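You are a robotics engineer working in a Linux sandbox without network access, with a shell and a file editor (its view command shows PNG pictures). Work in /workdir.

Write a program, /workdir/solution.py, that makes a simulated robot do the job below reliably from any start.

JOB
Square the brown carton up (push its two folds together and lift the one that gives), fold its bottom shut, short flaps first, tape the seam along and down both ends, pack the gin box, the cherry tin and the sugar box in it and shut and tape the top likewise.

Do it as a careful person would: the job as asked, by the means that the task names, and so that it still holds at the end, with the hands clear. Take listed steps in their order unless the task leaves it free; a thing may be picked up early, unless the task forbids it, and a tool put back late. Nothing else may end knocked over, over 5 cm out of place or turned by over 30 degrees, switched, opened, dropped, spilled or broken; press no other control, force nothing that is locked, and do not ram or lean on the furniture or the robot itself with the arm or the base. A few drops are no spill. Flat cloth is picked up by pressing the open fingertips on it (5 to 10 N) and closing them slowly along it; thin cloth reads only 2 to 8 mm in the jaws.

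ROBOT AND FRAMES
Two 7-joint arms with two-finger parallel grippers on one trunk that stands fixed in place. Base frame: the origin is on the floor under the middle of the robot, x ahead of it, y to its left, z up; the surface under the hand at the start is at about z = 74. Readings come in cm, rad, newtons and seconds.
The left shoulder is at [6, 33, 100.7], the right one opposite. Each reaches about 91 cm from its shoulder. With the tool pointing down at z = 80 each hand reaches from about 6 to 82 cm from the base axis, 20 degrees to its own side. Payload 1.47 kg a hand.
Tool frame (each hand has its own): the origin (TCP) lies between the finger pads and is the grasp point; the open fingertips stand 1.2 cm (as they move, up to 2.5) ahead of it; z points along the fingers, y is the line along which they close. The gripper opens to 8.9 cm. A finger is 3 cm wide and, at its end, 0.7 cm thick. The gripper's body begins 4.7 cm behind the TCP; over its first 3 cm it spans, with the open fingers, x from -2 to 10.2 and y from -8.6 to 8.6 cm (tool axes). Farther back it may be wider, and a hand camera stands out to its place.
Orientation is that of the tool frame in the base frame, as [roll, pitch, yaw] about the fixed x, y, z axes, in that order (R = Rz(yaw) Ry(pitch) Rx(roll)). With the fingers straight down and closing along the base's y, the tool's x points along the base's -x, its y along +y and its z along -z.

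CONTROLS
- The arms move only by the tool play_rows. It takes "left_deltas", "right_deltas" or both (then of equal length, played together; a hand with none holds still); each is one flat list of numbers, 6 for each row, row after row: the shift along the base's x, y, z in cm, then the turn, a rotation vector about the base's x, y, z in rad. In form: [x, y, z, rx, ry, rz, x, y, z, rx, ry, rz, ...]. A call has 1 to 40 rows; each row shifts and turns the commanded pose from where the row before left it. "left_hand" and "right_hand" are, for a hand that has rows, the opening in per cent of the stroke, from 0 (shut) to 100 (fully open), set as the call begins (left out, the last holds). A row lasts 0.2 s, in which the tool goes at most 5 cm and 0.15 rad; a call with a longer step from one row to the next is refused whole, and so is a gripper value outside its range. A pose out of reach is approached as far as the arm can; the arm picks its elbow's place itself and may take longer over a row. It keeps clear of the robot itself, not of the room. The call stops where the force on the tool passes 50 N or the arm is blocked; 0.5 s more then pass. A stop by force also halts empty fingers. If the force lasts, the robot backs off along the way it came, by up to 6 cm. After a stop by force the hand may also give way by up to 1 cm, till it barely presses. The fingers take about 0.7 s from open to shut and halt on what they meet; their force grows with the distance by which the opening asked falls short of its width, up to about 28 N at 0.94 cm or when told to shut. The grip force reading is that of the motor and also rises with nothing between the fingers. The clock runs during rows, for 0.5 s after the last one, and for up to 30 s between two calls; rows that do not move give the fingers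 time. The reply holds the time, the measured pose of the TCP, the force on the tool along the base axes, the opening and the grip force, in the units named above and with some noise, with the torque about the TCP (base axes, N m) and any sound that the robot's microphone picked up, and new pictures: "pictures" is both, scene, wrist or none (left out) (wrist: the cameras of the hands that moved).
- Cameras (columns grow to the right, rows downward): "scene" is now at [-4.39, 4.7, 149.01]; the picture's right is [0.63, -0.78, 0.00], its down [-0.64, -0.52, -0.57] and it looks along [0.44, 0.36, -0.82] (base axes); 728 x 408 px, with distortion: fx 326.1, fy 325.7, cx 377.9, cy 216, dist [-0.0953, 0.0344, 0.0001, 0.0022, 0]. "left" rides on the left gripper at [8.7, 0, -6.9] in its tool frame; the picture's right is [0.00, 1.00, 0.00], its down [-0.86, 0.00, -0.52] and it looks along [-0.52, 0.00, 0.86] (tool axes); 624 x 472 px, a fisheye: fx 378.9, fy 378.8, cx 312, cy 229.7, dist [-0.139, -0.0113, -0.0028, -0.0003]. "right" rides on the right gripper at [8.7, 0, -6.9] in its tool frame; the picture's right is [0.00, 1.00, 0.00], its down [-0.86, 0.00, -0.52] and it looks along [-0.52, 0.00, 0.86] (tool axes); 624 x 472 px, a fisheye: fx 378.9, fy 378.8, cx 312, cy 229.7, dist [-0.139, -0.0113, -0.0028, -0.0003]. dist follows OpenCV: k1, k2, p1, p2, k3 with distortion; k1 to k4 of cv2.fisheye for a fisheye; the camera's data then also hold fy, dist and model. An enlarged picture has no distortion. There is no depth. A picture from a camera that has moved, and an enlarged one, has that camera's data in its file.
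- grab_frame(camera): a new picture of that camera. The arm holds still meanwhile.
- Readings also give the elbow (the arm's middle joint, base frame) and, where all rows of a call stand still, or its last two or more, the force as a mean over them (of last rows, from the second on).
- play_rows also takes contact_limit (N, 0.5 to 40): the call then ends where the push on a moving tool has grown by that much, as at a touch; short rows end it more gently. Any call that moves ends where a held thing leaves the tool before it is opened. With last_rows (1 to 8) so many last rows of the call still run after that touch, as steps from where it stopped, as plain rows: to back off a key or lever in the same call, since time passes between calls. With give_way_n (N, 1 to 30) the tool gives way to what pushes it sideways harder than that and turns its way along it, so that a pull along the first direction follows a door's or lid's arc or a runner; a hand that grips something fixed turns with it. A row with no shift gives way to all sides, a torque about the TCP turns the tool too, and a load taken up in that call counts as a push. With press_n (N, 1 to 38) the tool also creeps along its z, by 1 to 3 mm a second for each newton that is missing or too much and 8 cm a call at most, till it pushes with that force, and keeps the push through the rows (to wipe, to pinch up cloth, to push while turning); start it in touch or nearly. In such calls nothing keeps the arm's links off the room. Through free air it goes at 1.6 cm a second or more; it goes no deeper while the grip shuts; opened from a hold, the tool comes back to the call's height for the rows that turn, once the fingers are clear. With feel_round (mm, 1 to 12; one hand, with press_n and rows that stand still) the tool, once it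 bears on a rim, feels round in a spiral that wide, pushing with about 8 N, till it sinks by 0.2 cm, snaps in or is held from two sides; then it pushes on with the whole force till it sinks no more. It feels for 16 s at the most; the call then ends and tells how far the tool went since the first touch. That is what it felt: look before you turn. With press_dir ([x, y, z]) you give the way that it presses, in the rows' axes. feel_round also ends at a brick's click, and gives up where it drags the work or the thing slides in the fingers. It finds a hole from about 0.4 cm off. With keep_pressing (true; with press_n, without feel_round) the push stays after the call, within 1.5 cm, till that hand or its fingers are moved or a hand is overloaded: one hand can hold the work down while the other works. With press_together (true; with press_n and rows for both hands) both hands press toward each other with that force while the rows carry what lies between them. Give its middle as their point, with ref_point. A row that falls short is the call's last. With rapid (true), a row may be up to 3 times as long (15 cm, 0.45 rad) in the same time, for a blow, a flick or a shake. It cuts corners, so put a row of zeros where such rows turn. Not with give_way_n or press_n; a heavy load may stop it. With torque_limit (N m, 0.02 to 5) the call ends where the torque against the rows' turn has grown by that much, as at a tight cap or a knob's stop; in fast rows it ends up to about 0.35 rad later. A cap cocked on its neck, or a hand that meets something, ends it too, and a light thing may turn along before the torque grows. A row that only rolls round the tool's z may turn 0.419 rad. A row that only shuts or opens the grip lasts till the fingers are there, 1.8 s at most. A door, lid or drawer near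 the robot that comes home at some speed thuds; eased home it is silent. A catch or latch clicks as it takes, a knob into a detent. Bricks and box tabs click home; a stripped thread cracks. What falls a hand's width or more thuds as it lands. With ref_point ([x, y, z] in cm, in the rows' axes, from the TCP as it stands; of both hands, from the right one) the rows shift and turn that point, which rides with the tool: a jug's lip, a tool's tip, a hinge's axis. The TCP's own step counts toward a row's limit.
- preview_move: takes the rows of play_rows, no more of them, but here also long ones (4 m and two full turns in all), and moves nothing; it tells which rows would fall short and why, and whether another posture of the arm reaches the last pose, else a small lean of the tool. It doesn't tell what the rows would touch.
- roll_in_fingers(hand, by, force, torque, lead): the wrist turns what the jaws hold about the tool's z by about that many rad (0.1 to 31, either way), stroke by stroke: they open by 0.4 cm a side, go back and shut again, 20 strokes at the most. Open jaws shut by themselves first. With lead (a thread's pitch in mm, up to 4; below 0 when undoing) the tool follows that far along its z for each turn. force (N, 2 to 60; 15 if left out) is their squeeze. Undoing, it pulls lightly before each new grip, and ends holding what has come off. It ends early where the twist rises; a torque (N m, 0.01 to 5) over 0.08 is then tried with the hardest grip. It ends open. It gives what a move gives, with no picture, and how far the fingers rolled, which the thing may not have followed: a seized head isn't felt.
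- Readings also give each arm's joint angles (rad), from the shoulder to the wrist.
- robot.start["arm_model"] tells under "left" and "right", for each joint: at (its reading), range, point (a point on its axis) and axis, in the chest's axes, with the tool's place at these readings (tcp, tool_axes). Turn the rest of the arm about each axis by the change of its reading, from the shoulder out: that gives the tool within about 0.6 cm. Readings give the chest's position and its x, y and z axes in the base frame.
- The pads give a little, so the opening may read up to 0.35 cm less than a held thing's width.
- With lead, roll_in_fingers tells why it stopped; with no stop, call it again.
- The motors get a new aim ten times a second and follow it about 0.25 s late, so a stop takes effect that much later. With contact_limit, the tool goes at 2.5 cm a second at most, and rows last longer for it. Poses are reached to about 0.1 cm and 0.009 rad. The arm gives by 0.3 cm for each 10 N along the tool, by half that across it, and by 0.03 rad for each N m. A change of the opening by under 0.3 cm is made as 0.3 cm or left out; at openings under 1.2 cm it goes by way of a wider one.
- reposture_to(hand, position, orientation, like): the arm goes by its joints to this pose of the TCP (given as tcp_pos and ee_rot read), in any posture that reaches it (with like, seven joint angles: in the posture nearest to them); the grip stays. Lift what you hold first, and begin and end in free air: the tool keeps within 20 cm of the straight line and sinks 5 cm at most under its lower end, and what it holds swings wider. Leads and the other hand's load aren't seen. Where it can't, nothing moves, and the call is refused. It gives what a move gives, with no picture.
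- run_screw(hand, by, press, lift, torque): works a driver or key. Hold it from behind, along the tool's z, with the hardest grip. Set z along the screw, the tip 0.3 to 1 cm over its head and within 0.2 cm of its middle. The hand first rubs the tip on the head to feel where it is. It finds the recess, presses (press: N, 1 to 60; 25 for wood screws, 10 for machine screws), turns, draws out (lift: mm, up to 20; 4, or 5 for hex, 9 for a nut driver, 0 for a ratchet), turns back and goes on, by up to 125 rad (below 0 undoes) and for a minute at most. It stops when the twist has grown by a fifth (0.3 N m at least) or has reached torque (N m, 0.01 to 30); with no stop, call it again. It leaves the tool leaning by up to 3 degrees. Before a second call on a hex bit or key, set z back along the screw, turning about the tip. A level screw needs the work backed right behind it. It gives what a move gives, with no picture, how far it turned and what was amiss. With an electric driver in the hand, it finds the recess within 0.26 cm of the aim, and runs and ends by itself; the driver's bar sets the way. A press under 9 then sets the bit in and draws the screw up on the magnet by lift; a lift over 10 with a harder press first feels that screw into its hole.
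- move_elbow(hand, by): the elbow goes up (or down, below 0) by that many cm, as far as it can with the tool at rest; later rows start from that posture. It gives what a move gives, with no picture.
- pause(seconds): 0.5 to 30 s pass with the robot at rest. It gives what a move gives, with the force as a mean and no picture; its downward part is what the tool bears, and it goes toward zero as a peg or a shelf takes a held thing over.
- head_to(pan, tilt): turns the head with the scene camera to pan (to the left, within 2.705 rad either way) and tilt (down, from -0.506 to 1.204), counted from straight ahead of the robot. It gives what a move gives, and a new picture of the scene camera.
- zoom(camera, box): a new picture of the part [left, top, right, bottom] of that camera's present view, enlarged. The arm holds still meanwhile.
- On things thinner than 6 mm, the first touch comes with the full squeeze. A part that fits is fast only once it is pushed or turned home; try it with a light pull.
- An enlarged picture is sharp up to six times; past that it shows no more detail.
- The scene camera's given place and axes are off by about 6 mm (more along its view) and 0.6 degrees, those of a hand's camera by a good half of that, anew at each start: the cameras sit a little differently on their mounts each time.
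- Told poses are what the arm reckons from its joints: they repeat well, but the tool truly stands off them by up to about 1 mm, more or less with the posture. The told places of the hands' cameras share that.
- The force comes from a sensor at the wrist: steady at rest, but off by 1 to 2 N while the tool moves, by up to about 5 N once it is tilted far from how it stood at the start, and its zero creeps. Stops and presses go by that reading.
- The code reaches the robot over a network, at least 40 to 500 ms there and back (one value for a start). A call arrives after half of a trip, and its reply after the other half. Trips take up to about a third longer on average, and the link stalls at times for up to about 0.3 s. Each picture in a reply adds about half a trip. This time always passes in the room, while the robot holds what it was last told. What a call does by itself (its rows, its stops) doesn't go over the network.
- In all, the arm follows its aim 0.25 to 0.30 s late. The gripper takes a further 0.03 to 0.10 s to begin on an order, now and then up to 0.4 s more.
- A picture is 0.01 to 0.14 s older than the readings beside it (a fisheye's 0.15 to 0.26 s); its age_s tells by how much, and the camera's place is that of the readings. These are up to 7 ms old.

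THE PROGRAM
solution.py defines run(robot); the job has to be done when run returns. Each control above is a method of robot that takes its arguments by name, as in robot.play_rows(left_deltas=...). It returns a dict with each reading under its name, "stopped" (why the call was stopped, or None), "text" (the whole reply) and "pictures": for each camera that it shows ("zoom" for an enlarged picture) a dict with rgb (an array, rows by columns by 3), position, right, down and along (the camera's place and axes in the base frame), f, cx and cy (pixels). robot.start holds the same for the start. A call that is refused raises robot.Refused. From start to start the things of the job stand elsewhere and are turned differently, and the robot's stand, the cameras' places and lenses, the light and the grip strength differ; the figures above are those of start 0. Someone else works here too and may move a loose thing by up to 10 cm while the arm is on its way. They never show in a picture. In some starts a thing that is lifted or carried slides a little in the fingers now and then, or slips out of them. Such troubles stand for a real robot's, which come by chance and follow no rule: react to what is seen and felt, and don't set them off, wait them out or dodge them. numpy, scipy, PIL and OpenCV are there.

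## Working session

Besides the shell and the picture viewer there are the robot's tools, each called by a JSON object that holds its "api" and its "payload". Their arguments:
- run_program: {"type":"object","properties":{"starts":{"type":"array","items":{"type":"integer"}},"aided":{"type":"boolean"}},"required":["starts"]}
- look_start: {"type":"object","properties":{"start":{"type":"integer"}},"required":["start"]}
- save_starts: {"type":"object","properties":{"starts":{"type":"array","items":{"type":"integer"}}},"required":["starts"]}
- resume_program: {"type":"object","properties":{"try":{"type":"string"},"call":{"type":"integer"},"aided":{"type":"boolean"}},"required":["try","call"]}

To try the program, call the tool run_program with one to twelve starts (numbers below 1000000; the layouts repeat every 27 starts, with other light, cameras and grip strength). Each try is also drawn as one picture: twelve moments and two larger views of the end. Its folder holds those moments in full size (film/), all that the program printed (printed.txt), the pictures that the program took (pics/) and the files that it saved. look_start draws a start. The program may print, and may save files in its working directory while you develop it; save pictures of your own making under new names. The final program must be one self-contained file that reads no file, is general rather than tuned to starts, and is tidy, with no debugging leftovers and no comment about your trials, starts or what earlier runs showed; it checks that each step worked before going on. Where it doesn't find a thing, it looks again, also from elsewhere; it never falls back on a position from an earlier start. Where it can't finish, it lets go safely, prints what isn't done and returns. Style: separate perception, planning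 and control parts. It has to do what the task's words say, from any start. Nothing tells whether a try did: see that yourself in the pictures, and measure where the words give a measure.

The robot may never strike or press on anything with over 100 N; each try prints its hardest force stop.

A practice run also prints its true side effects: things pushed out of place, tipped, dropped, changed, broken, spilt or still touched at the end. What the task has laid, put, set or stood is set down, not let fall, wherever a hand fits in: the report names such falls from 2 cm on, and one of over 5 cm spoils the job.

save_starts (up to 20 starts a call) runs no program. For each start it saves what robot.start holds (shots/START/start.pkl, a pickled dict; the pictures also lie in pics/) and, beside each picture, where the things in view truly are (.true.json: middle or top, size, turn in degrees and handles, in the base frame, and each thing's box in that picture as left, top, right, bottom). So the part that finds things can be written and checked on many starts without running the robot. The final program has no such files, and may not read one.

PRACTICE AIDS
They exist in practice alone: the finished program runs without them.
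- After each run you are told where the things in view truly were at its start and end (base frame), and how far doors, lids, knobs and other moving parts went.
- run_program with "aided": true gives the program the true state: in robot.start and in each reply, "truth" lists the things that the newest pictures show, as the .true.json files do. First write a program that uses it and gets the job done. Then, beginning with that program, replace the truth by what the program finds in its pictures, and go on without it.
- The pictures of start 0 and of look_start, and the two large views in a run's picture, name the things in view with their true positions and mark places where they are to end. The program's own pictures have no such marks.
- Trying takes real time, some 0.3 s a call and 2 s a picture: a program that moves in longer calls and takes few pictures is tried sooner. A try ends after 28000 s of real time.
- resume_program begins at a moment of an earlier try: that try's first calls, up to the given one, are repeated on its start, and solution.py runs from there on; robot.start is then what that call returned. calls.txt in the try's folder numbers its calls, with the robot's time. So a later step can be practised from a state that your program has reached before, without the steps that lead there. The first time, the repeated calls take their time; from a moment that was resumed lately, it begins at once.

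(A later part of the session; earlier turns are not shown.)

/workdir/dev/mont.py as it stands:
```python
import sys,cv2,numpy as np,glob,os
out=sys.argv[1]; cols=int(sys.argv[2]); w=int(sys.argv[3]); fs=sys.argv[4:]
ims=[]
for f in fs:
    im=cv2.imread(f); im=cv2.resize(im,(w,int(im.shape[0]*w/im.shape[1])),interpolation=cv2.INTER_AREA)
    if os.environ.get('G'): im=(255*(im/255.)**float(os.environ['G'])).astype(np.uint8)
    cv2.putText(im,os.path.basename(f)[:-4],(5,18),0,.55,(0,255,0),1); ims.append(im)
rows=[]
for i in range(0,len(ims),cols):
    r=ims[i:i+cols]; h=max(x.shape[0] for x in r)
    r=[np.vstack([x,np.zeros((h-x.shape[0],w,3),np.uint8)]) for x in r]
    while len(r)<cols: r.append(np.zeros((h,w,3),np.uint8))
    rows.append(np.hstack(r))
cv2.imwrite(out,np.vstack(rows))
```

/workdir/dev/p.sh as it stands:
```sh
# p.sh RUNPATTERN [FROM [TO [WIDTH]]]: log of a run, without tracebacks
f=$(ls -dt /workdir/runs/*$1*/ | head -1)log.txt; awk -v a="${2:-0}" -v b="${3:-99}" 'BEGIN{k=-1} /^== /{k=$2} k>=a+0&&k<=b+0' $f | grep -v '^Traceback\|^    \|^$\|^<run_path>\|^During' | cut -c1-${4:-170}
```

View /tmp/a.png

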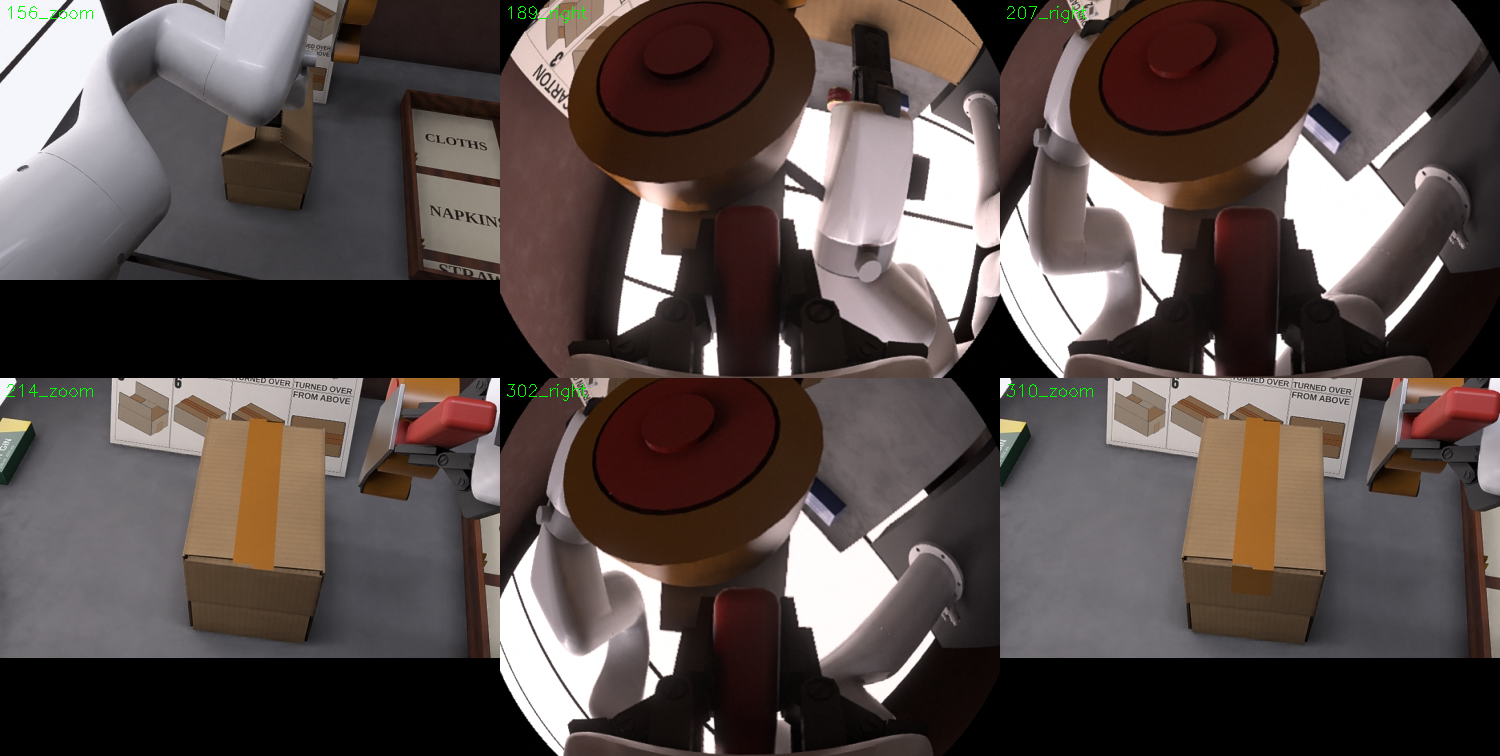

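```bash
cd /workdir; sh dev/p.sh 051_start18 8 18 150 | grep -v "^choose\|^  File\|^rivals\|^clamp\|^lower" | head -120
```

```text
== 8 tip_on_end call 286 t 439.8
carton (46.4 7.5 5.5) -> (46.4 7.4 4.5) 0.91 err 0.50 -0.24 z87.1 yaw -2.3 bB=90 bW=92 fB=90 lB=90 lW=88 rB=90 rW=88 
identify 0 (48.4 16.9 0.6) [0.91 0.85] [1.   0.99]
== 9 tip_upright call 300 t 465.3
carton (48.4 16.9 0.6) -> (48.4 16.8 1.8) 0.89 err -0.05 -0.11 z86.3 yaw 1.8 bB=90 bW=92 fB=90 lB=90 lW=88 rB=90 rW=88 
identify 0 (45.3 16.9 0.6) [0.89 0.8 ] [1.   0.91]
== 10 pack gin box call 313 t 490.6
grasp gin box None
drag gin box (58.6 54.0 1.9) (58.8 49.0 1.9)
swing left 0.12 [-0.42  0.13  0.1   1.85 -0.11  0.96 -1.82] 1
sight gin box (58.6 54.0 1.9) (58.9 54.3 1.5) 0.76
TRUE MOVE 324 gin box [58.6 54.4 75.7] [58.6 49.3 75.7] 1.0 0
drag t 509.9 | l [58.9, 50.27, 80.01] F[-0.1, 1.3, 3.5] w0.0 | r [22.97, -33.06, 115.97] F[0.6, 0.5, 0.3] w4.96
grasp gin box (58.8 49.0 1.9)
sight gin box (58.8 49.0 1.9) (58.6 49.3 1.0) 0.91
picked t 524.5 | l [57.21, 47.27, 100.63] F[-0.6, 0.2, -3.0] w5.51 | r [22.97, -33.06, 115.97] F[0.6, 0.3, 0.5] w4.96
  in hand [-0.    0.    0.05] yaw -0.2 tilt 0
carton (45.3 16.9 0.6) -> (45.2 16.9 0.5) 0.86 err 0.50 -0.04 z79.2 yaw 1.4 bB=90 bW=92 fB=90 lB=90 lW=88 rB=90 rW=88 
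  in hand [-0.04 -0.05 -0.01] yaw -0.64 tilt 0
STOP stopped in row 7 (left hand): the force on the tool changed by as much as was asked; the commanded pose now lies on the row's line, as far along 
at t 538.8 | l [45.3, 15.17, 77.81] F[-0.7, 0.1, -2.7] w5.51 | r [22.98, -33.05, 115.97] F[0.9, 0.5, 0.5] w4.96
down t 538.8 | l [45.3, 15.17, 77.81] F[-0.7, 0.1, -2.7] w5.51 | r [22.98, -33.05, 115.97] F[0.9, 0.5, 0.5] w4.96
seen 0.74
   gin box [-0.81 -0.65  2.4 ] -48.48 0
   sugar box [-16.26  29.68   1.7 ] 5.52 0
   cherry tin [-5.82 34.69  2.  ] -19.48 0
== 11 pack cherry tin call 341 t 543.9
grasp cherry tin (39.2 51.3 -70.0)
sight cherry tin (39.2 51.3 1.8) (39.1 51.5 7.1) 0.93
TRUE MOVE 345 cherry tin [39.1 51.5 76. ] [37.6 47.4 76. ] -19.0 0
TRUE MOVE 346 cherry tin [37.6 47.4 76. ] [36.9 45.2 76. ] -20.0 0
Beginning a step anew: the cherry tin is not between the fingers.
TROUBLE t 559.1 | l [39.25, 50.99, 77.26] F[-0.8, -0.8, -1.4] w7.1 | r [22.98, -33.05, 115.97] F[0.8, 0.5, 0.6] w4.96
  # TROUBLE bB=90 bW=92 fB=90 lB=90 lW=88 rB=90 rW=88 | ([44.9, 8.7, 79.2], 179.0, 90)
grasp cherry tin (39.1 51.5 -70.0)
sight cherry tin (39.1 51.5 -69.9) (37.1 45.0 -53.4) 0.95
grasp cherry tin (37.1 45.0 -30.0)
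sight cherry tin (37.1 45.0 -53.4) (36.9 45.2 -50.9) 0.92
picked t 586.4 | l [37.35, 42.91, 100.87] F[-0.7, -0.7, -2.8] w5.51 | r [22.99, -33.05, 115.97] F[0.7, 0.3, 0.3] w4.96
  in hand [ 0.01  0.03 -0.05] yaw 10.19 tilt 0
carton (45.2 16.9 0.5) -> (45.2 16.9 0.5) 0.81 err 0.39 -0.04 z79.2 yaw 1.4 bB=90 bW=92 fB=90 lB=90 lW=88 rB=90 rW=88 
  in hand [ 0.03 -0.02 -0.1 ] yaw 10.5 tilt 0
STOP stopped in row 7 (left hand): the force on the tool changed by as much as was asked; the commanded pose now lies on the row's line, as far along 
at t 599.0 | l [37.92, 14.91, 78.13] F[-0.1, -0.1, -0.9] w5.51 | r [22.98, -33.06, 115.97] F[0.8, 0.3, 0.2] w4.96
down t 599.0 | l [37.92, 14.91, 78.13] F[-0.1, -0.1, -0.9] w5.51 | r [22.98, -33.06, 115.97] F[0.8, 0.3, 0.2] w4.96
seen 0.92
   gin box [-0.8  -0.66  2.4 ] -48.45 0
   sugar box [-16.26  29.67   1.7 ] 5.55 0
   cherry tin [-7.71 -2.2   2.7 ] 46.55 0
== 12 pack sugar box call 371 t 603.8
grasp sugar box (28.8 46.3 6.2)
sight sugar box (28.8 46.3 6.2) (28.8 46.4 5.9) 0.91
picked t 615.8 | l [30.29, 44.56, 100.64] F[0.1, -0.2, -2.5] w5.0 | r [22.99, -33.05, 115.97] F[0.8, 0.5, 0.3] w4.96
  in hand [-0.19  0.02 -0.04] yaw -0.02 tilt 0
carton (45.2 16.9 0.5) -> (45.2 16.8 0.3) 0.83 err 0.42 -0.06 z79.2 yaw 1.3 bB=90 bW=92 fB=90 lB=90 lW=88 rB=90 rW=88 
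  in hand [-0.22 -0.01 -0.02] yaw -0.41 tilt 0
STOP stopped in row 1 (left hand): the force on the tool changed by as much as was asked; the commanded pose now lies on the row's line, as far along 
at t 621.9 | l [50.82, 18.49, 95.17] F[-0.2, -0.2, -1.5] w5.0 | r [22.98, -33.05, 115.97] F[0.7, 0.2, 0.5] w4.96
Beginning a step anew: something is in the way of a hand.
TROUBLE t 621.9 | l [50.82, 18.49, 95.17] F[-0.2, -0.2, -1.5] w5.0 | r [22.98, -33.05, 115.97] F[0.7, 0.2, 0.5] w4.96
  # TROUBLE bB=90 bW=92 fB=90 lB=90 lW=88 rB=90 rW=88 | ([44.9, 8.7, 79.2], 179.0, 90)
STOP stopped in row 3 (left hand): the force on the tool changed by as much as was asked; the commanded pose now lies on the row's line, as far along 
at t 636.3 | l [30.37, 46.55, 77.18] F[0.2, -0.1, -1.3] w5.0 | r [22.98, -33.05, 115.97] F[0.6, 0.3, 0.7] w4.96
grasp sugar box (28.8 46.4 5.9)
sight sugar box (28.8 46.4 5.9) (28.9 46.3 6.4) 0.91
picked t 651.2 | l [30.37, 44.52, 100.68] F[0.0, -0.5, -2.4] w5.03 | r [22.98, -33.06, 115.97] F[0.5, 0.2, 0.4] w4.96
  in hand [-0.18 -0.02  0.02] yaw -0.7 tilt 0
carton (45.2 16.8 0.3) -> (45.2 16.8 0.4) 0.83 err 0.42 -0.05 z79.2 yaw 1.3 bB=90 bW=92 fB=90 lB=90 lW=88 rB=90 rW=88 
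  in hand [-0.17 -0.    0.04] yaw -0.3 tilt 0
STOP stopped in row 1 (left hand): the force on the tool changed by as much as was asked; the commanded pose now lies on the row's line, as far along 
at t 657.2 | l [50.8, 18.43, 95.04] F[-0.3, -0.6, -2.3] w5.03 | r [22.98, -33.05, 115.97] F[0.1, 0.3, 0.5] w4.96
Beginning a step anew: something is in the way of a hand.
TROUBLE t 657.2 | l [50.8, 18.43, 95.04] F[-0.3, -0.6, -2.3] w5.03 | r [22.98, -33.05, 115.97] F[0.1, 0.3, 0.5] w4.96
  # TROUBLE bB=90 bW=92 fB=90 lB=90 lW=88 rB=90 rW=88 | ([44.9, 8.7, 79.2], 179.0, 90)
grasp sugar box (28.9 46.3 6.4)
sight sugar box (28.9 46.3 6.4) (28.9 46.3 5.7) 0.91
picked t 685.7 | l [30.36, 44.44, 100.59] F[0.2, -0.4, -2.7] w5.0 | r [22.98, -33.05, 115.97] F[0.6, 0.4, 0.6] w4.96
  in hand [-0.17  0.04  0.02] yaw -0.13 tilt 0
carton (45.2 16.8 0.4) -> (45.2 16.8 0.4) 0.83 err 0.42 -0.06 z79.2 yaw 1.3 bB=90 bW=92 fB=90 lB=90 lW=88 rB=90 rW=88 
  in hand [-0.19 -0.02  0.06] yaw -0.3 tilt 0
STOP stopped in row 7 (left hand): the force on the tool changed by as much as was asked; the commanded pose now lies on the row's line, as far along 
at t 698.8 | l [50.8, 18.45, 77.87] F[0.2, -0.6, -1.1] w5.0 | r [22.98, -33.05, 115.97] F[0.6, 0.3, 0.6] w4.96
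down t 698.8 | l [50.8, 18.45, 77.87] F[0.2, -0.6, -1.1] w5.0 | r [22.98, -33.05, 115.97] F[0.6, 0.3, 0.6] w4.96
seen 1.0
   gin box [-0.82 -0.64  2.4 ] -48.38 0
   sugar box [6.7  2.71 2.5 ] 44.62 0
   cherry tin [-7.73 -2.19  2.7 ] 46.62 0
== 13 turn_for_folding call 431 t 703.6
carton (45.2 16.8 -89.6) -> (45.3 16.9 -89.8) 0.82 err 0.47 0.00 z79.2 yaw 1.1 bB=90 bW=92 fB=90 lB=90 lW=88 rB=90 rW=88 
turned t 722.3 | l [23.0, 32.02, 115.97] F[-0.1, -0.7, -1.2] w5.62 | r [46.1, 0.69, 92.01] F[1.8, 0.0, -1.5] w0.37
carton (46.0 13.0 0.0) -> (46.7 12.6 -2.0) 0.85 err 0.33 -0.21 z79.2 yaw 0.6 bB=90 bW=92 fB=90 lW=88 rB=90 rW=88 
== 14 fold_short_flaps call 441 t 725.2
carton (46.7 12.6 -2.0) -> (46.7 12.6 -1.7) 0.81 err 0.39 -0.23 z79.2 yaw 0.8 bW=92 fB=90 lB=90 lW=88 rB=90 rW=88 
bent t 741.9 | l [47.12, 20.43, 84.45] F[0.5, -0.9, 3.7] w0.0 | r [46.53, 4.8, 84.63] F[1.4, 1.3, 5.7] w0.0
  #  bB=90 bW=92 fB=90 lB=90 lT=124 lW=88 rB=90 rT=126 rW=88 | ([54.5, 12.7, 79.2], -92.0, 90)
== 15 turn_for_taping call 452 t 749.5
carton (46.7 12.6 -91.7) -> (46.6 12.1 -91.1) 0.97 err 0.34 -0.64 z79.2 yaw 1.3 bB=90 bW=92 fB=90 lB=90 lT=72 lW=88 rB=90 rT=74 rW=88 
turned t 771.1 | l [22.98, 31.99, 116.0] F[0.0, -0.7, -1.3] w0.0 | r [46.7, -0.14, 92.53] F[0.5, -0.2, -0.6] w0.37
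carton (45.7 8.1 6.3) -> (45.1 7.7 6.9) 0.85 err 0.31 -0.08 z79.2 yaw 0.5 bB=90 bW=92 fB=90 lB=90 lT=72 lW=88 rB=90 rT=74 rW=88 
== 16 fold_long_flap right call 465 t 774.0
carton (45.1 7.7 6.9) -> (45.2 7.4 6.1) 0.86 err 0.37 -0.34 z79.2 yaw -0.3 bB=90 bW=92 fB=90 lB=90 lT=72 lW=88 rB=90 rT=74 rW=88 
pinned t 784.4 | l [44.97, 9.69, 84.93] F[2.5, -0.4, 0.7] w8.92 | r [38.74, -1.99, 98.71] F[0.6, 0.5, 0.8] w3.0
bent t 795.0 | l [44.97, 9.67, 84.91] F[1.6, -1.0, 0.5] w8.88 | r [37.92, 5.19, 87.56] F[2.3, 1.1, 5.9] w0.0
  #  bB=90 bT=88 bW=92 fB=90 lB=90 lT=91 lW=88 rB=90 rT=96 rW=88 | ([43.7, 15.9, 79.2], 6.0, 90)
== 17 fold_long_flap left call 481 t 802.4
carton (45.2 7.4 6.1) -> (45.1 8.1 7.8) 0.85 err 0.35 0.32 z79.2 yaw 1.5 bB=90 bT=47 bW=92 fB=90 lB=90 lT=85 lW=88 rB=90 rT=89 rW=88 
bent t 818.0 | l [37.58, 8.53, 87.54] F[2.3, -1.3, 4.6] w0.0 | r [23.0, -32.98, 116.0] F[0.8, 0.5, 0.5] w0.0
  #  bB=90 bT=47 bW=91 fB=90 fT=87 lB=90 lT=90 lW=89 rB=90 rT=90 rW=89 | ([43.9, 15.4, 79.2], 7.0, 90)
== 18 tape call 494 t 823.6
sight tape gun (39.1 -8.3 -18.4) (39.1 -8.3 -18.4) 0.94
STOP stopped in row 1 (right hand): the force on the tool changed by as much as was asked; the commanded pose now lies on the row's line, as far along
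at t 833.0 | l [37.24, 10.68, 98.1] F[0.5, -0.1, -0.6] w0.0 | r [43.29, -9.74, 81.27] F[0.9, 0.0, 1.2] w5.48
Beginning a step anew: something is in the way of a hand.
TROUBLE t 833.0 | l [37.24, 10.68, 98.1] F[0.5, -0.1, -0.6] w0.0 | r [43.29, -9.74, 81.27] F[0.9, 0.0, 1.2] w5.48
  # TROUBLE bB=90 bT=47 bW=91 fB=90 fT=48 lB=90 lT=88 lW=89 rB=90 rT=88 rW=89 | ([43.9, 15.4, 79.2], 7.0, 90)
sight tape gun (39.1 -8.3 -18.4) (39.1 -8.3 -18.4) 0.94
STOP stopped in row 1 (right hand): the force on the tool changed by as much as was asked; the commanded pose now lies on the row's line, as far along
at t 857.5 | l [22.99, 32.01, 116.0] F[0.2, -0.8, -1.0] w2.0 | r [43.34, -9.82, 81.16] F[0.7, 0.3, 0.8] w5.48
Beginning a step anew: something is in the way of a hand.
TROUBLE t 857.5 | l [22.99, 32.01, 116.0] F[0.2, -0.8, -1.0] w2.0 | r [43.34, -9.82, 81.16] F[0.7, 0.3, 0.8] w5.48
```

```bash
cd /workdir; sh dev/p.sh 051_start8 10 11 130 | grep -v "^  File\|^rivals\|^clamp\|^lower\|^   " | head -44; echo; sh dev/p.sh 051_start22 10 12 130 | grep -v "^  File\|^rivals\|^TRUE\|^drag t\|^STOP\|^at t" | head -64; echo;  sh dev/p.sh 051_start1 6 6 150
```

```text
== 10 pack gin box call 218 t 395.3
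grasp gin box None
drag gin box (80.1 39.9 13.4) (67.0 36.2 13.4)
choose [0.51 0.53 0.53 0.21]
sight gin box (80.1 39.9 13.4) (80.4 40.0 13.1) 0.8
TRUE MOVE 230 gin box [80.4 40.  75.7] [76.1 38.9 75.7] -167.0 0
drag t 418.1 | l [75.06, 39.97, 79.78] F[3.3, 1.2, 3.9] w0.0 | r [22.96, -33.0, 115.93] F[-0.1, -0.1, 0.2] w4.96
TRUE MOVE 232 gin box [76.1 38.9 75.7] [71.8 37.6 75.7] -167.0 0
drag t 420.6 | l [70.67, 38.73, 79.79] F[3.4, 1.1, 5.4] w0.0 | r [22.95, -33.0, 115.93] F[-0.4, 0.0, 0.1] w4.96
TRUE MOVE 233 gin box [71.8 37.6 75.7] [67.3 36.4 75.7] -167.0 0
drag t 422.1 | l [66.19, 37.51, 79.8] F[3.7, 1.9, 5.9] w0.0 | r [22.96, -33.0, 115.93] F[-0.4, 0.1, 0.1] w4.96
grasp gin box (67.0 36.2 13.4)
sight gin box (67.0 36.2 13.4) (66.9 36.3 12.9) 0.85
picked t 438.5 | l [58.67, 33.95, 100.56] F[0.3, -0.1, -2.0] w5.47 | r [22.96, -33.0, 115.93] F[-0.1, -0.2, 0.2] w4.96
  in hand [ 0.17 -0.    0.01] yaw 0.11 tilt 0
choose [7.83]
carton (56.7 4.5 -0.2) -> (57.0 4.5 -0.2) 0.93 err -0.16 0.20 z79.2 yaw 0.7 bB=90 bW=92 fB=90 lB=90 lW=88 rW=88 
  in hand [ 0.25 -0.05 -0.01] yaw 0.19 tilt 0
STOP stopped in row 7 (left hand): the force on the tool changed by as much as was asked; the commanded pose now lies on the row's
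at t 452.7 | l [56.95, 6.09, 77.81] F[0.3, 0.0, -1.9] w5.47 | r [22.96, -32.99, 115.93] F[-0.1, -0.2, 0.2] w4.96
down t 452.7 | l [56.95, 6.09, 77.81] F[0.3, 0.0, -1.9] w5.47 | r [22.96, -32.99, 115.93] F[-0.1, -0.2, 0.2] w4.96
seen 0.66
== 11 pack cherry tin call 250 t 457.8
grasp cherry tin (60.0 41.5 -70.0)
sight cherry tin (60.0 41.5 3.3) (59.7 41.6 8.4) 0.69
find cherry tin (60.0 41.5 6.3) 0.87
grasp cherry tin (60.0 41.5 -70.0)
sight cherry tin (60.0 41.5 6.3) (59.8 41.7 13.0) 0.71
find cherry tin (60.0 41.4 3.5) 0.87
grasp cherry tin (60.0 41.4 -70.0)
sight cherry tin (60.0 41.4 3.5) (59.8 41.6 10.6) 0.69
find cherry tin (60.0 41.5 3.6) 0.87
grasp cherry tin (60.0 41.5 -70.0)
sight cherry tin (60.0 41.5 3.6) (59.7 41.5 8.3) 0.71
find cherry tin (60.0 41.5 3.6) 0.87
grasp cherry tin (60.0 41.5 -70.0)
sight cherry tin (60.0 41.5 3.6) (59.8 41.6 6.6) 0.72
find cherry tin (60.0 41.5 7.1) 0.86
grasp cherry tin (60.0 41.5 -70.0)
sight cherry tin (60.0 41.5 7.1) (59.8 41.6 6.8) 0.7
find cherry tin (60.0 41.5 3.5) 0.86
grasp cherry tin (60.0 41.5 -70.0)
sight cherry tin (60.0 41.5 3.5) (59.7 41.6 7.1) 0.69
find cherry tin (60.0 41.5 3.3) 0.86

== 10 pack gin box call 217 t 379.2
grasp gin box None
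drag cherry tin (69.5 29.5 5.4) (64.2 24.8 5.4)
choose [6.26]
sight cherry tin (69.5 29.5 5.4) (69.2 29.2 4.6) 0.94
grasp gin box None
drag cherry tin (64.2 24.8 5.4) (58.2 20.8 5.4)
choose [6.12]
sight cherry tin (64.2 24.8 5.4) (64.3 24.8 17.1) 0.95
grasp gin box None
drag gin box (82.1 39.3 -31.9) (66.2 28.8 -31.9)
choose [-20.49   1.57   1.65   1.19]
sight gin box (82.1 39.3 -31.9) (81.6 39.1 -32.5) 0.89
grasp gin box (66.2 28.8 -31.9)
sight gin box (66.2 28.8 -31.9) (66.8 29.0 -30.4) 0.9
picked t 456.0 | l [58.77, 27.77, 100.54] F[-0.3, -0.7, -2.0] w5.47 | r [23.0, -32.99, 116.01] F[0.3, 0.5, 0.2] w4.97
  in hand [ 0.05 -0.03  0.03] yaw -0.4 tilt 0
choose [7.83]
carton (51.8 4.7 -0.6) -> (50.7 2.0 -3.2) 0.93 err -0.22 0.06 z79.2 yaw 1.0 bB=90 bW=92 fB=90 lB=90 lW=88 rW=88 
  in hand [ 0.07 -0.04  0.08] yaw 0.11 tilt 0
down t 468.6 | l [50.8, 3.75, 77.75] F[-0.6, -0.5, -0.4] w5.47 | r [23.02, -32.95, 116.01] F[0.1, 0.2, 0.3] w4.97
seen 0.64
   gin box [0.93 0.7  2.4 ] -47.78 0
   sugar box [ 5.07 35.78  1.7 ] 78.22 0
   cherry tin [ 6.49 19.44  2.  ] -37.78 0
== 11 pack cherry tin call 279 t 473.6
grasp cherry tin (58.2 20.8 -50.0)
sight cherry tin (58.2 20.8 5.4) (58.3 21.0 2.5) 0.95
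picked t 485.7 | l [58.6, 18.42, 100.78] F[-0.3, -0.7, -0.9] w5.51 | r [23.01, -32.96, 116.01] F[0.2, 0.2, 0.5] w4.97
  in hand [-0.08 -0.01  0.04] yaw 9.42 tilt 0
choose [7.95]
carton (50.7 2.0 -3.2) -> (50.7 1.7 -4.7) 0.88 err -0.27 -0.18 z79.2 yaw -0.4 bB=90 bW=92 fB=90 lB=90 lW=88 rB=90 rW=88 
  in hand [-0.11  0.06  0.08] yaw 9.19 tilt 0
down t 498.3 | l [58.13, 3.01, 77.98] F[-0.1, -0.5, 0.7] w5.51 | r [23.01, -32.96, 116.01] F[0.1, 0.0, 0.3] w4.97
seen 0.94
   gin box [0.95 0.96 2.4 ] -46.34 0
   sugar box [ 4.2  36.14  1.7 ] 79.66 0
   cherry tin [7.87 2.23 2.7 ] 45.66 0
== 12 pack sugar box call 295 t 503.3
grasp sugar box (57.9 37.6 -106.2)
sight sugar box (57.9 37.6 73.8) (57.8 37.5 74.6) 0.77
picked t 514.9 | l [57.55, 34.01, 100.67] F[-0.7, -0.3, -1.5] w5.0 | r [23.04, -32.98, 116.01] F[0.2, 0.1, 0.8] w4.97
  in hand [0.04 0.05 0.04] yaw 0.71 tilt 0
choose [7.74]
carton (50.7 1.7 -4.7) -> (50.6 1.8 -3.5) 0.84   
choose [7.72]
carton (50.6 1.8 -3.5) -> (50.6 1.9 -3.6) 0.84   
choose [7.71]
carton (50.6 1.9 -3.6) -> (50.6 1.9 -3.5) 0.84   
Beginning a step anew: the carton does not stay in its place.
TROUBLE t 537.9 | l [22.97, 32.06, 115.98] F[-0.1, -0.4, -1.2] w5.0 | r [23.02, -32.98, 116.02] F[0.2, 0.1, 0.3] w4.97
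  # TROUBLE  | ([50.6, -6.3, 79.2], 176.0, 90)
grasp sugar box (57.8 37.5 -105.4)
sight sugar box (57.8 37.5 -105.4) (57.7 37.5 -105.4) 0.76
picked t 564.7 | l [57.28, 34.05, 100.59] F[-0.4, -0.6, -1.7] w5.0 | r [23.04, -32.98, 116.01] F[0.0, 0.3, 0.0] w4.97
  in hand [0.09 0.05 0.11] yaw -0.58 tilt 0
choose [7.72]
carton (50.6 1.9 -3.5) -> (50.6 1.8 -3.6) 0.84   
choose [7.72]
carton (50.6 1.8 -3.6) -> (50.6 1.9 -3.4) 0.84   
choose [7.72]
carton (50.6 1.9 -3.4) -> (50.6 1.8 -3.6) 0.84   
Beginning a step anew: the carton does not stay in its place.
TROUBLE t 587.8 | l [23.0, 31.99, 115.99] F[-0.4, -0.3, -1.1] w5.0 | r [23.02, -32.98, 116.02] F[-0.2, 0.1, 0.4] w4.97

== 6 tape call 108 t 190.3
sight tape gun (38.0 -9.0 -18.6) (38.2 -8.8 -18.1) 0.93
weights [ 0.3  0.7 -3.9] [ 0.4  0.7 -4.1]
  slip h [ 0.28  0.03 -0.19] about v -1.9 about w 0.0
choose [6.48]
carton (46.1 7.8 5.5) -> (46.0 6.7 -0.6) 0.95 err 0.41 -0.94 z87.1 yaw -4.5 bB=48 bW=92 fB=48 lB=90 lW=88 rB=89 
held t 234.2 | l [35.53, 6.68, 95.08] F[0.5, 1.0, 11.4] w3.92 | r [57.86, -5.65, 118.53] F[0.3, 0.4, -4.2] w2.18
  #  bB=90 bW=92 fB=90 lB=90 lW=88 rB=90 | ([46.1, -0.6, 87.1], 6.0, 90)
  roll [58.34  6.58 86.98] 7 F [ 3.   0.  -0.4] err [0. 0. 0.]
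  roll [58.34  6.58 86.98] 7 F [ 3.5 -0.1 -0.2] err [-0.2  0.   0. ]
  roll [58.34  6.58 86.98] 7 F [ 3.8 -0.3 -0.2] err [-0.32  0.    0.  ]
  roll [58.34  6.58 89.38] 7 F [ 3.7 -0.1 -0.3] err [-0.39  0.    0.  ] heard: rip
  roll [58.34  6.58 91.68] 7 F [ 3.8 -0.1 -0.4] err [-0.49  0.01  0.  ] heard: rip
  roll [58.09  6.58 92.23] 10 F [ 2.41 -0.1   4.28] err [-0.56  0.01  0.  ] heard: rip
  roll [57.74  6.59 92.38] 12 F [3.01 0.2  4.37] err [-0.56  0.01  0.  ]
  roll [55.46  6.61 92.38] 12 F [ 0.81 -0.2   8.97] err [-0.56  0.01 -0.07] heard: rip
  roll [52.46  6.64 92.38] 12 F [ 1.01 -0.3   8.77] err [-0.56  0.01 -0.04] heard: rip
aside t 260.5 | l [44.72, 13.42, 94.77] F[-1.0, 1.1, 9.0] w0.0 | r [50.93, 7.21, 113.21] F[0.9, 0.5, 4.4] w2.18
  #  bB=90 bW=92 fB=90 lB=90 lW=88 rB=90 | ([46.1, -0.6, 87.1], 6.0, 90)
  slip h [ 0.3  -0.06 -0.18] about v -1.5 about w 0.9
  roll [48.96  6.68 92.38] 20 F [0.53 0.1  7.23] err [-0.56  0.01 -0.02] heard: rip
  roll [43.96  6.73 92.38] 32 F [ 0.76 -0.4   6.07] err [-0.56  0.01  0.02] heard: rip
  roll [38.96  6.79 92.38] 44 F [0.39 0.   5.02] err [-0.56  0.01  0.05] heard: rip, rip
  roll [34.58  6.83 92.38] 50 F [ 0.  -0.5  5.5] err [-0.56  0.01  0.06] heard: rip
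  roll [33.58  6.84 92.18] 50 F [-0.9  0.1  0.5] err [-0.56  0.01  0.11]
  roll [33.58  6.84 91.58] 50 F [-4.3 -0.6  6.8] err [-0.56  0.01  0.11]
  roll [33.58  6.84 90.18] 50 F [-11.5  -0.9  19.6] err [-0.56  0.01  0.11]
  roll [33.58  6.84 90.18] 50 F [-7.3 -0.7 15. ] err [-1.11  0.01  0.11]
  roll [33.58  6.84 90.18] 50 F [-0.4  0.1 -0.4] err [-1.33  0.01  0.11]
  roll [33.58  6.84 90.18] 50 F [-3.  -0.4 -0.1] err [-1.04  0.01  0.11]
  roll [33.58  6.84 90.18] 50 F [-2.9 -0.2 -0.2] err [-0.94  0.01  0.11]
  roll [33.58  6.84 90.18] 50 F [-3.6 -0.2 -0.1] err [-0.83  0.01  0.11]
  roll [33.58  6.84 90.18] 50 F [-4.  -0.5 -0. ] err [-0.78  0.01  0.11]
  roll [33.58  6.84 88.58] 50 F [-4.5 -0.5  0.4] err [-0.76  0.01  0.11]
  roll [33.58  6.84 86.98] 50 F [-3.4 -0.5  0.4] err [-0.77  0.01  0.11]
  roll [33.58  6.84 86.98] 50 F [-4.3 -0.5  0.3] err [-0.7   0.01  0.11]
  slip h [ 0.27  0.12 -0.19] about v -1.5 about w -0.5
  roll [33.58  6.84 87.18] 45 F [-4.91 -1.5   1.42] err [-0.7   0.01  0.11] heard: snap
carton (46.0 6.7 -0.6) -> (46.1 7.5 4.6) 0.9 err 0.53 -0.17 z87.1 yaw -1.3 bB=90 bW=92 fB=90 lB=90 lW=88 rB=90 rW=88 
tape contrast [0.35 0.36 0.36 0.36 0.36 0.37 0.37 0.37 0.37 0.37 0.38 0.38]
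tape contrast [-0.01  0.   -0.   -0.  ]
Beginning a step anew: the strip is not all there.
  File "solution.py", line 1722, in tape
  File "solution.py", line 1728, in check_tape
TROUBLE t 291.5 | l [22.99, 31.98, 115.97] F[-0.1, 0.0, -0.4] w0.0 | r [33.17, -7.47, 116.53] F[0.2, 0.4, -4.0] w2.18
  # TROUBLE bB=90 bW=92 fB=90 lB=90 lW=88 rB=90 rW=88 | ([46.2, -0.6, 87.1], 6.0, 90)
  slip h [ 0.69 -0.02 -0.32] about v -1.7 about w -0.7
laid t 306.4 | l [22.99, 31.98, 115.97] F[-0.1, -0.1, -0.2] w2.0 | r [42.31, -10.12, 77.25] F[-0.2, 0.3, 0.7] w2.18
sight tape gun (38.2 -8.8 -18.1) (38.8 -8.7 -18.3) 0.93
STOP stopped in row 1 (right hand): the force on the tool changed by as much as was asked; the commanded pose now lies on the row's line, as far along
at t 318.1 | l [22.99, 31.98, 115.98] F[-0.3, -0.1, -0.3] w2.0 | r [43.05, -10.07, 81.1] F[0.2, -0.6, 1.0] w5.48
Beginning a step anew: something is in the way of a hand.
  File "solution.py", line 1666, in take_gun
  File "solution.py", line 1200, in ease
TROUBLE t 318.1 | l [22.99, 31.98, 115.98] F[-0.3, -0.1, -0.3] w2.0 | r [43.05, -10.07, 81.1] F[0.2, -0.6, 1.0] w5.48
  # TROUBLE bB=90 bW=92 fB=90 lB=90 lW=88 rB=90 rW=88 | ([46.3, -0.5, 87.1], 6.0, 90)
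sight tape gun (38.8 -8.7 -18.3) (38.8 -8.7 -18.2) 0.93
weights [ 0.3  0.4 -3.7] [ 0.2  0.4 -3.6]
  slip h [ 0.26  0.06 -0.01] about v -1.1 about w -0.2
choose [6.46]
carton (46.1 7.5 4.6) -> (46.1 7.3 2.6) 0.93 err 0.33 -0.48 z87.1 yaw -1.6 bB=90 bW=92 fB=90 lB=90 lW=88 
held t 368.3 | l [35.73, 6.66, 95.08] F[-2.3, 1.2, 11.0] w4.03 | r [57.62, -6.18, 118.39] F[0.3, 0.2, -3.6] w2.18
  #  bB=90 bW=92 fB=90 lB=90 lW=88 | ([46.4, -0.6, 87.1], 6.0, 90)
  roll [58.5   7.83 86.98] 7 F [ 3.4 -0.1  0. ] err [0. 0. 0.]
  roll [58.5   7.83 86.98] 7 F [ 3.8 -0.1 -0.5] err [-0.14 -0.01  0.  ]
  roll [58.5   7.83 89.38] 7 F [ 3.9  0.  -0.2] err [-0.22 -0.01  0.  ] heard: rip
  roll [58.5   7.83 91.68] 7 F [ 4.5 -0.1 -0.2] err [-0.28 -0.01  0.  ] heard: rip
  roll [58.25  7.82 92.23] 10 F [ 3.49 -0.1   2.71] err [-0.25 -0.01  0.  ] heard: rip
  roll [57.9   7.81 92.38] 12 F [3.29 0.2  3.91] err [-0.25 -0.01  0.  ]
  roll [55.62  7.7  92.38] 12 F [ 1.19 -0.1   9.61] err [-0.25 -0.01 -0.08]
  roll [52.62  7.57 92.38] 12 F [ 1.49  0.3  10.41] err [-0.25 -0.01 -0.04] heard: rip
aside t 393.0 | l [44.48, 14.0, 94.75] F[-3.2, 1.4, 8.5] w0.0 | r [51.38, 8.09, 113.13] F[1.5, 0.6, 6.9] w2.18
  #  bB=90 bW=92 fB=90 lB=90 lW=88 | ([46.4, -0.6, 87.1], 6.0, 90)
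  slip h [ 0.21 -0.07 -0.06] about v -0.7 about w 0.6
  roll [49.13  7.41 92.38] 20 F [ 0.27 -0.1   8.63] err [-0.25 -0.01  0.03] heard: rip
  roll [49.13  7.41 92.38] 20 F [1.07 0.4  7.13] err [-0.25 -0.01  0.12]
  roll [44.13  7.18 92.38] 32 F [ 0.94 -0.1   5.66] err [-0.25 -0.01  0.16] heard: rip
  roll [39.14  6.96 92.38] 44 F [ 0.71 -0.1   4.99] err [-0.25 -0.01  0.17] heard: rip, rip
  roll [34.76  6.76 92.38] 50 F [ 0.6 -0.1  5.4] err [-0.25 -0.01  0.17] heard: rip
  roll [33.76  6.71 92.18] 50 F [-3.  -0.2  5.5] err [-0.25 -0.01  0.21]
  roll [33.76  6.71 91.58] 50 F [-5.3 -1.2  8.4] err [-0.25 -0.01  0.21]
  roll [33.76  6.71 90.18] 50 F [-10.5  -0.9  18. ] err [-0.33 -0.01  0.21]
  roll [33.76  6.71 90.18] 50 F [-0.  -0.2  0. ] err [-0.8  -0.04  0.21] heard: rip
  roll [33.76  6.71 90.18] 50 F [-3.9 -0.2  0.4] err [-0.47 -0.02  0.21]
  roll [33.76  6.71 88.58] 50 F [-3.3  0.1  0.4] err [-0.44 -0.02  0.21] heard: rip
  roll [33.76  6.71 88.58] 50 F [-3.7 -0.4  0.4] err [-0.37 -0.02  0.21]
  roll [33.76  6.71 86.98] 50 F [-4.2 -0.1  0.6] err [-0.32 -0.01  0.21] heard: rip
  slip h [ 0.07  0.08 -0.26] about v 1.3 about w -0.8
  roll [33.76  6.71 87.18] 45 F [-2.99 -0.1  -0.01] err [-0.32 -0.01  0.21]
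  roll [33.76  6.71 87.18] 42 F [-4.28 -0.4   0.98] err [-0.32 -0.01  0.21] heard: snap
carton (46.1 7.3 2.6) -> (46.4 7.5 5.5) 0.91 err 0.46 -0.14 z87.1 yaw -1.3 bB=90 bW=92 fB=90 lB=90 lW=88 rB=90 rW=88 
tape contrast [0.35 0.36 0.36 0.36 0.37 0.37 0.37 0.37 0.37 0.37 0.38 0.39]
tape contrast [0.3  0.28 0.28 0.28]
```

```bash
cd /workdir; sed -i 's#runs/\*$1\*/#runs/*$1/#' dev/p.sh; sh dev/p.sh 051_start1 6 6 150 | grep -v "^  File"; ls runs/051_start8/pics/*left.png | sed -n 8,16p | tr '\n' ' '; ls runs/051_start22/pics/*.png | awk -F/ '{print $4}' | awk '$0>"32"&&$0<"37"' | tr '\n' ' '
```

```text
== 6 tape call 106 t 229.8
sight tape gun (52.6 -25.8 0.2) (53.1 -25.9 -0.4) 0.86
The posture was refused right [ 1.16  0.05 -0.87  2.04  2.62 -0.37 -2.41] [ 1.09 -0.64 -0.54  2.52  0.57  0.18  1.14]
Beginning a step anew: a move was refused: it found no way there; nothing moved.
Refused: it found no way there; nothing moved
Refused: it found no way there; nothing moved
TROUBLE t 253.8 | l [50.42, 13.17, 105.81] F[-0.5, 0.1, -0.4] w0.0 | r [57.23, -25.87, 98.64] F[0.0, -0.7, -3.6] w2.21
  # TROUBLE bB=49 bW=92 fB=50 lB=91 lW=88 rB=90 rW=88 | ([50.2, -2.3, 87.1], 1.0, 90)
swing right -10.52 [ 1.26 -0.73 -0.92  2.41 -1.29  0.75  1.07] 1
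Beginning a step anew: the right arm has no posture for its next move.
TROUBLE t 272.0 | l [22.95, 31.99, 115.99] F[-0.3, 0.2, 0.6] w1.99 | r [57.47, -26.0, 120.21] F[-0.2, -0.8, -3.5] w2.21
  # TROUBLE bB=49 bW=92 fB=50 lB=91 lW=88 rB=90 | ([50.2, -2.3, 87.1], 1.0, 90)
swing right -10.52 [ 1.26 -0.73 -0.92  2.41 -1.29  0.75  1.07] 1
Beginning a step anew: the right arm has no posture for its next move.
TROUBLE t 275.6 | l [22.99, 31.97, 115.99] F[-0.4, 0.3, 0.4] w1.99 | r [57.48, -26.0, 120.21] F[0.0, -0.6, -3.8] w2.21
  # TROUBLE bB=49 bW=92 fB=50 lB=91 lW=88 rB=90 | ([50.2, -2.3, 87.1], 1.0, 90)
swing right -10.52 [ 1.26 -0.73 -0.92  2.41 -1.29  0.75  1.07] 1
  # FAILED bB=49 bW=92 fB=50 lB=91 lW=88 rB=90 | ([50.2, -2.3, 87.1], 1.0, 90)
FAILED in 6 tape
END after 6 tape call 131 real 472
runs/051_start8/pics/287_left.png runs/051_start8/pics/290_left.png runs/051_start8/pics/295_left.png runs/051_start8/pics/301_left.png runs/051_start8/pics/306_left.png runs/051_start8/pics/311_left.png runs/051_start8/pics/317_left.png runs/051_start8/pics/322_left.png runs/051_start8/pics/327_left.png 321_left.png 326_left.png 328_zoom.png 329_left.png 335_left.png 338_left.png 343_left.png 345_zoom.png 347_zoom.png 350_zoom.png 352_zoom.png 354_zoom.png 356_zoom.png 357_scene.png 367_left.png 
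```

```bash
cd /workdir; python3 dev/mont.py /tmp/a.png 3 500 runs/051_start8/pics/295_left.png runs/051_start22/pics/338_left.png runs/051_start22/pics/345_zoom.png; grep -n "reposture" runs/051_start1/calls.txt | tail -4
```

```text
98:98 211.7 s reposture_to
99:99 214.4 s reposture_to
107:107 236.0 s reposture_to
122:122 272.0 s reposture_to
```

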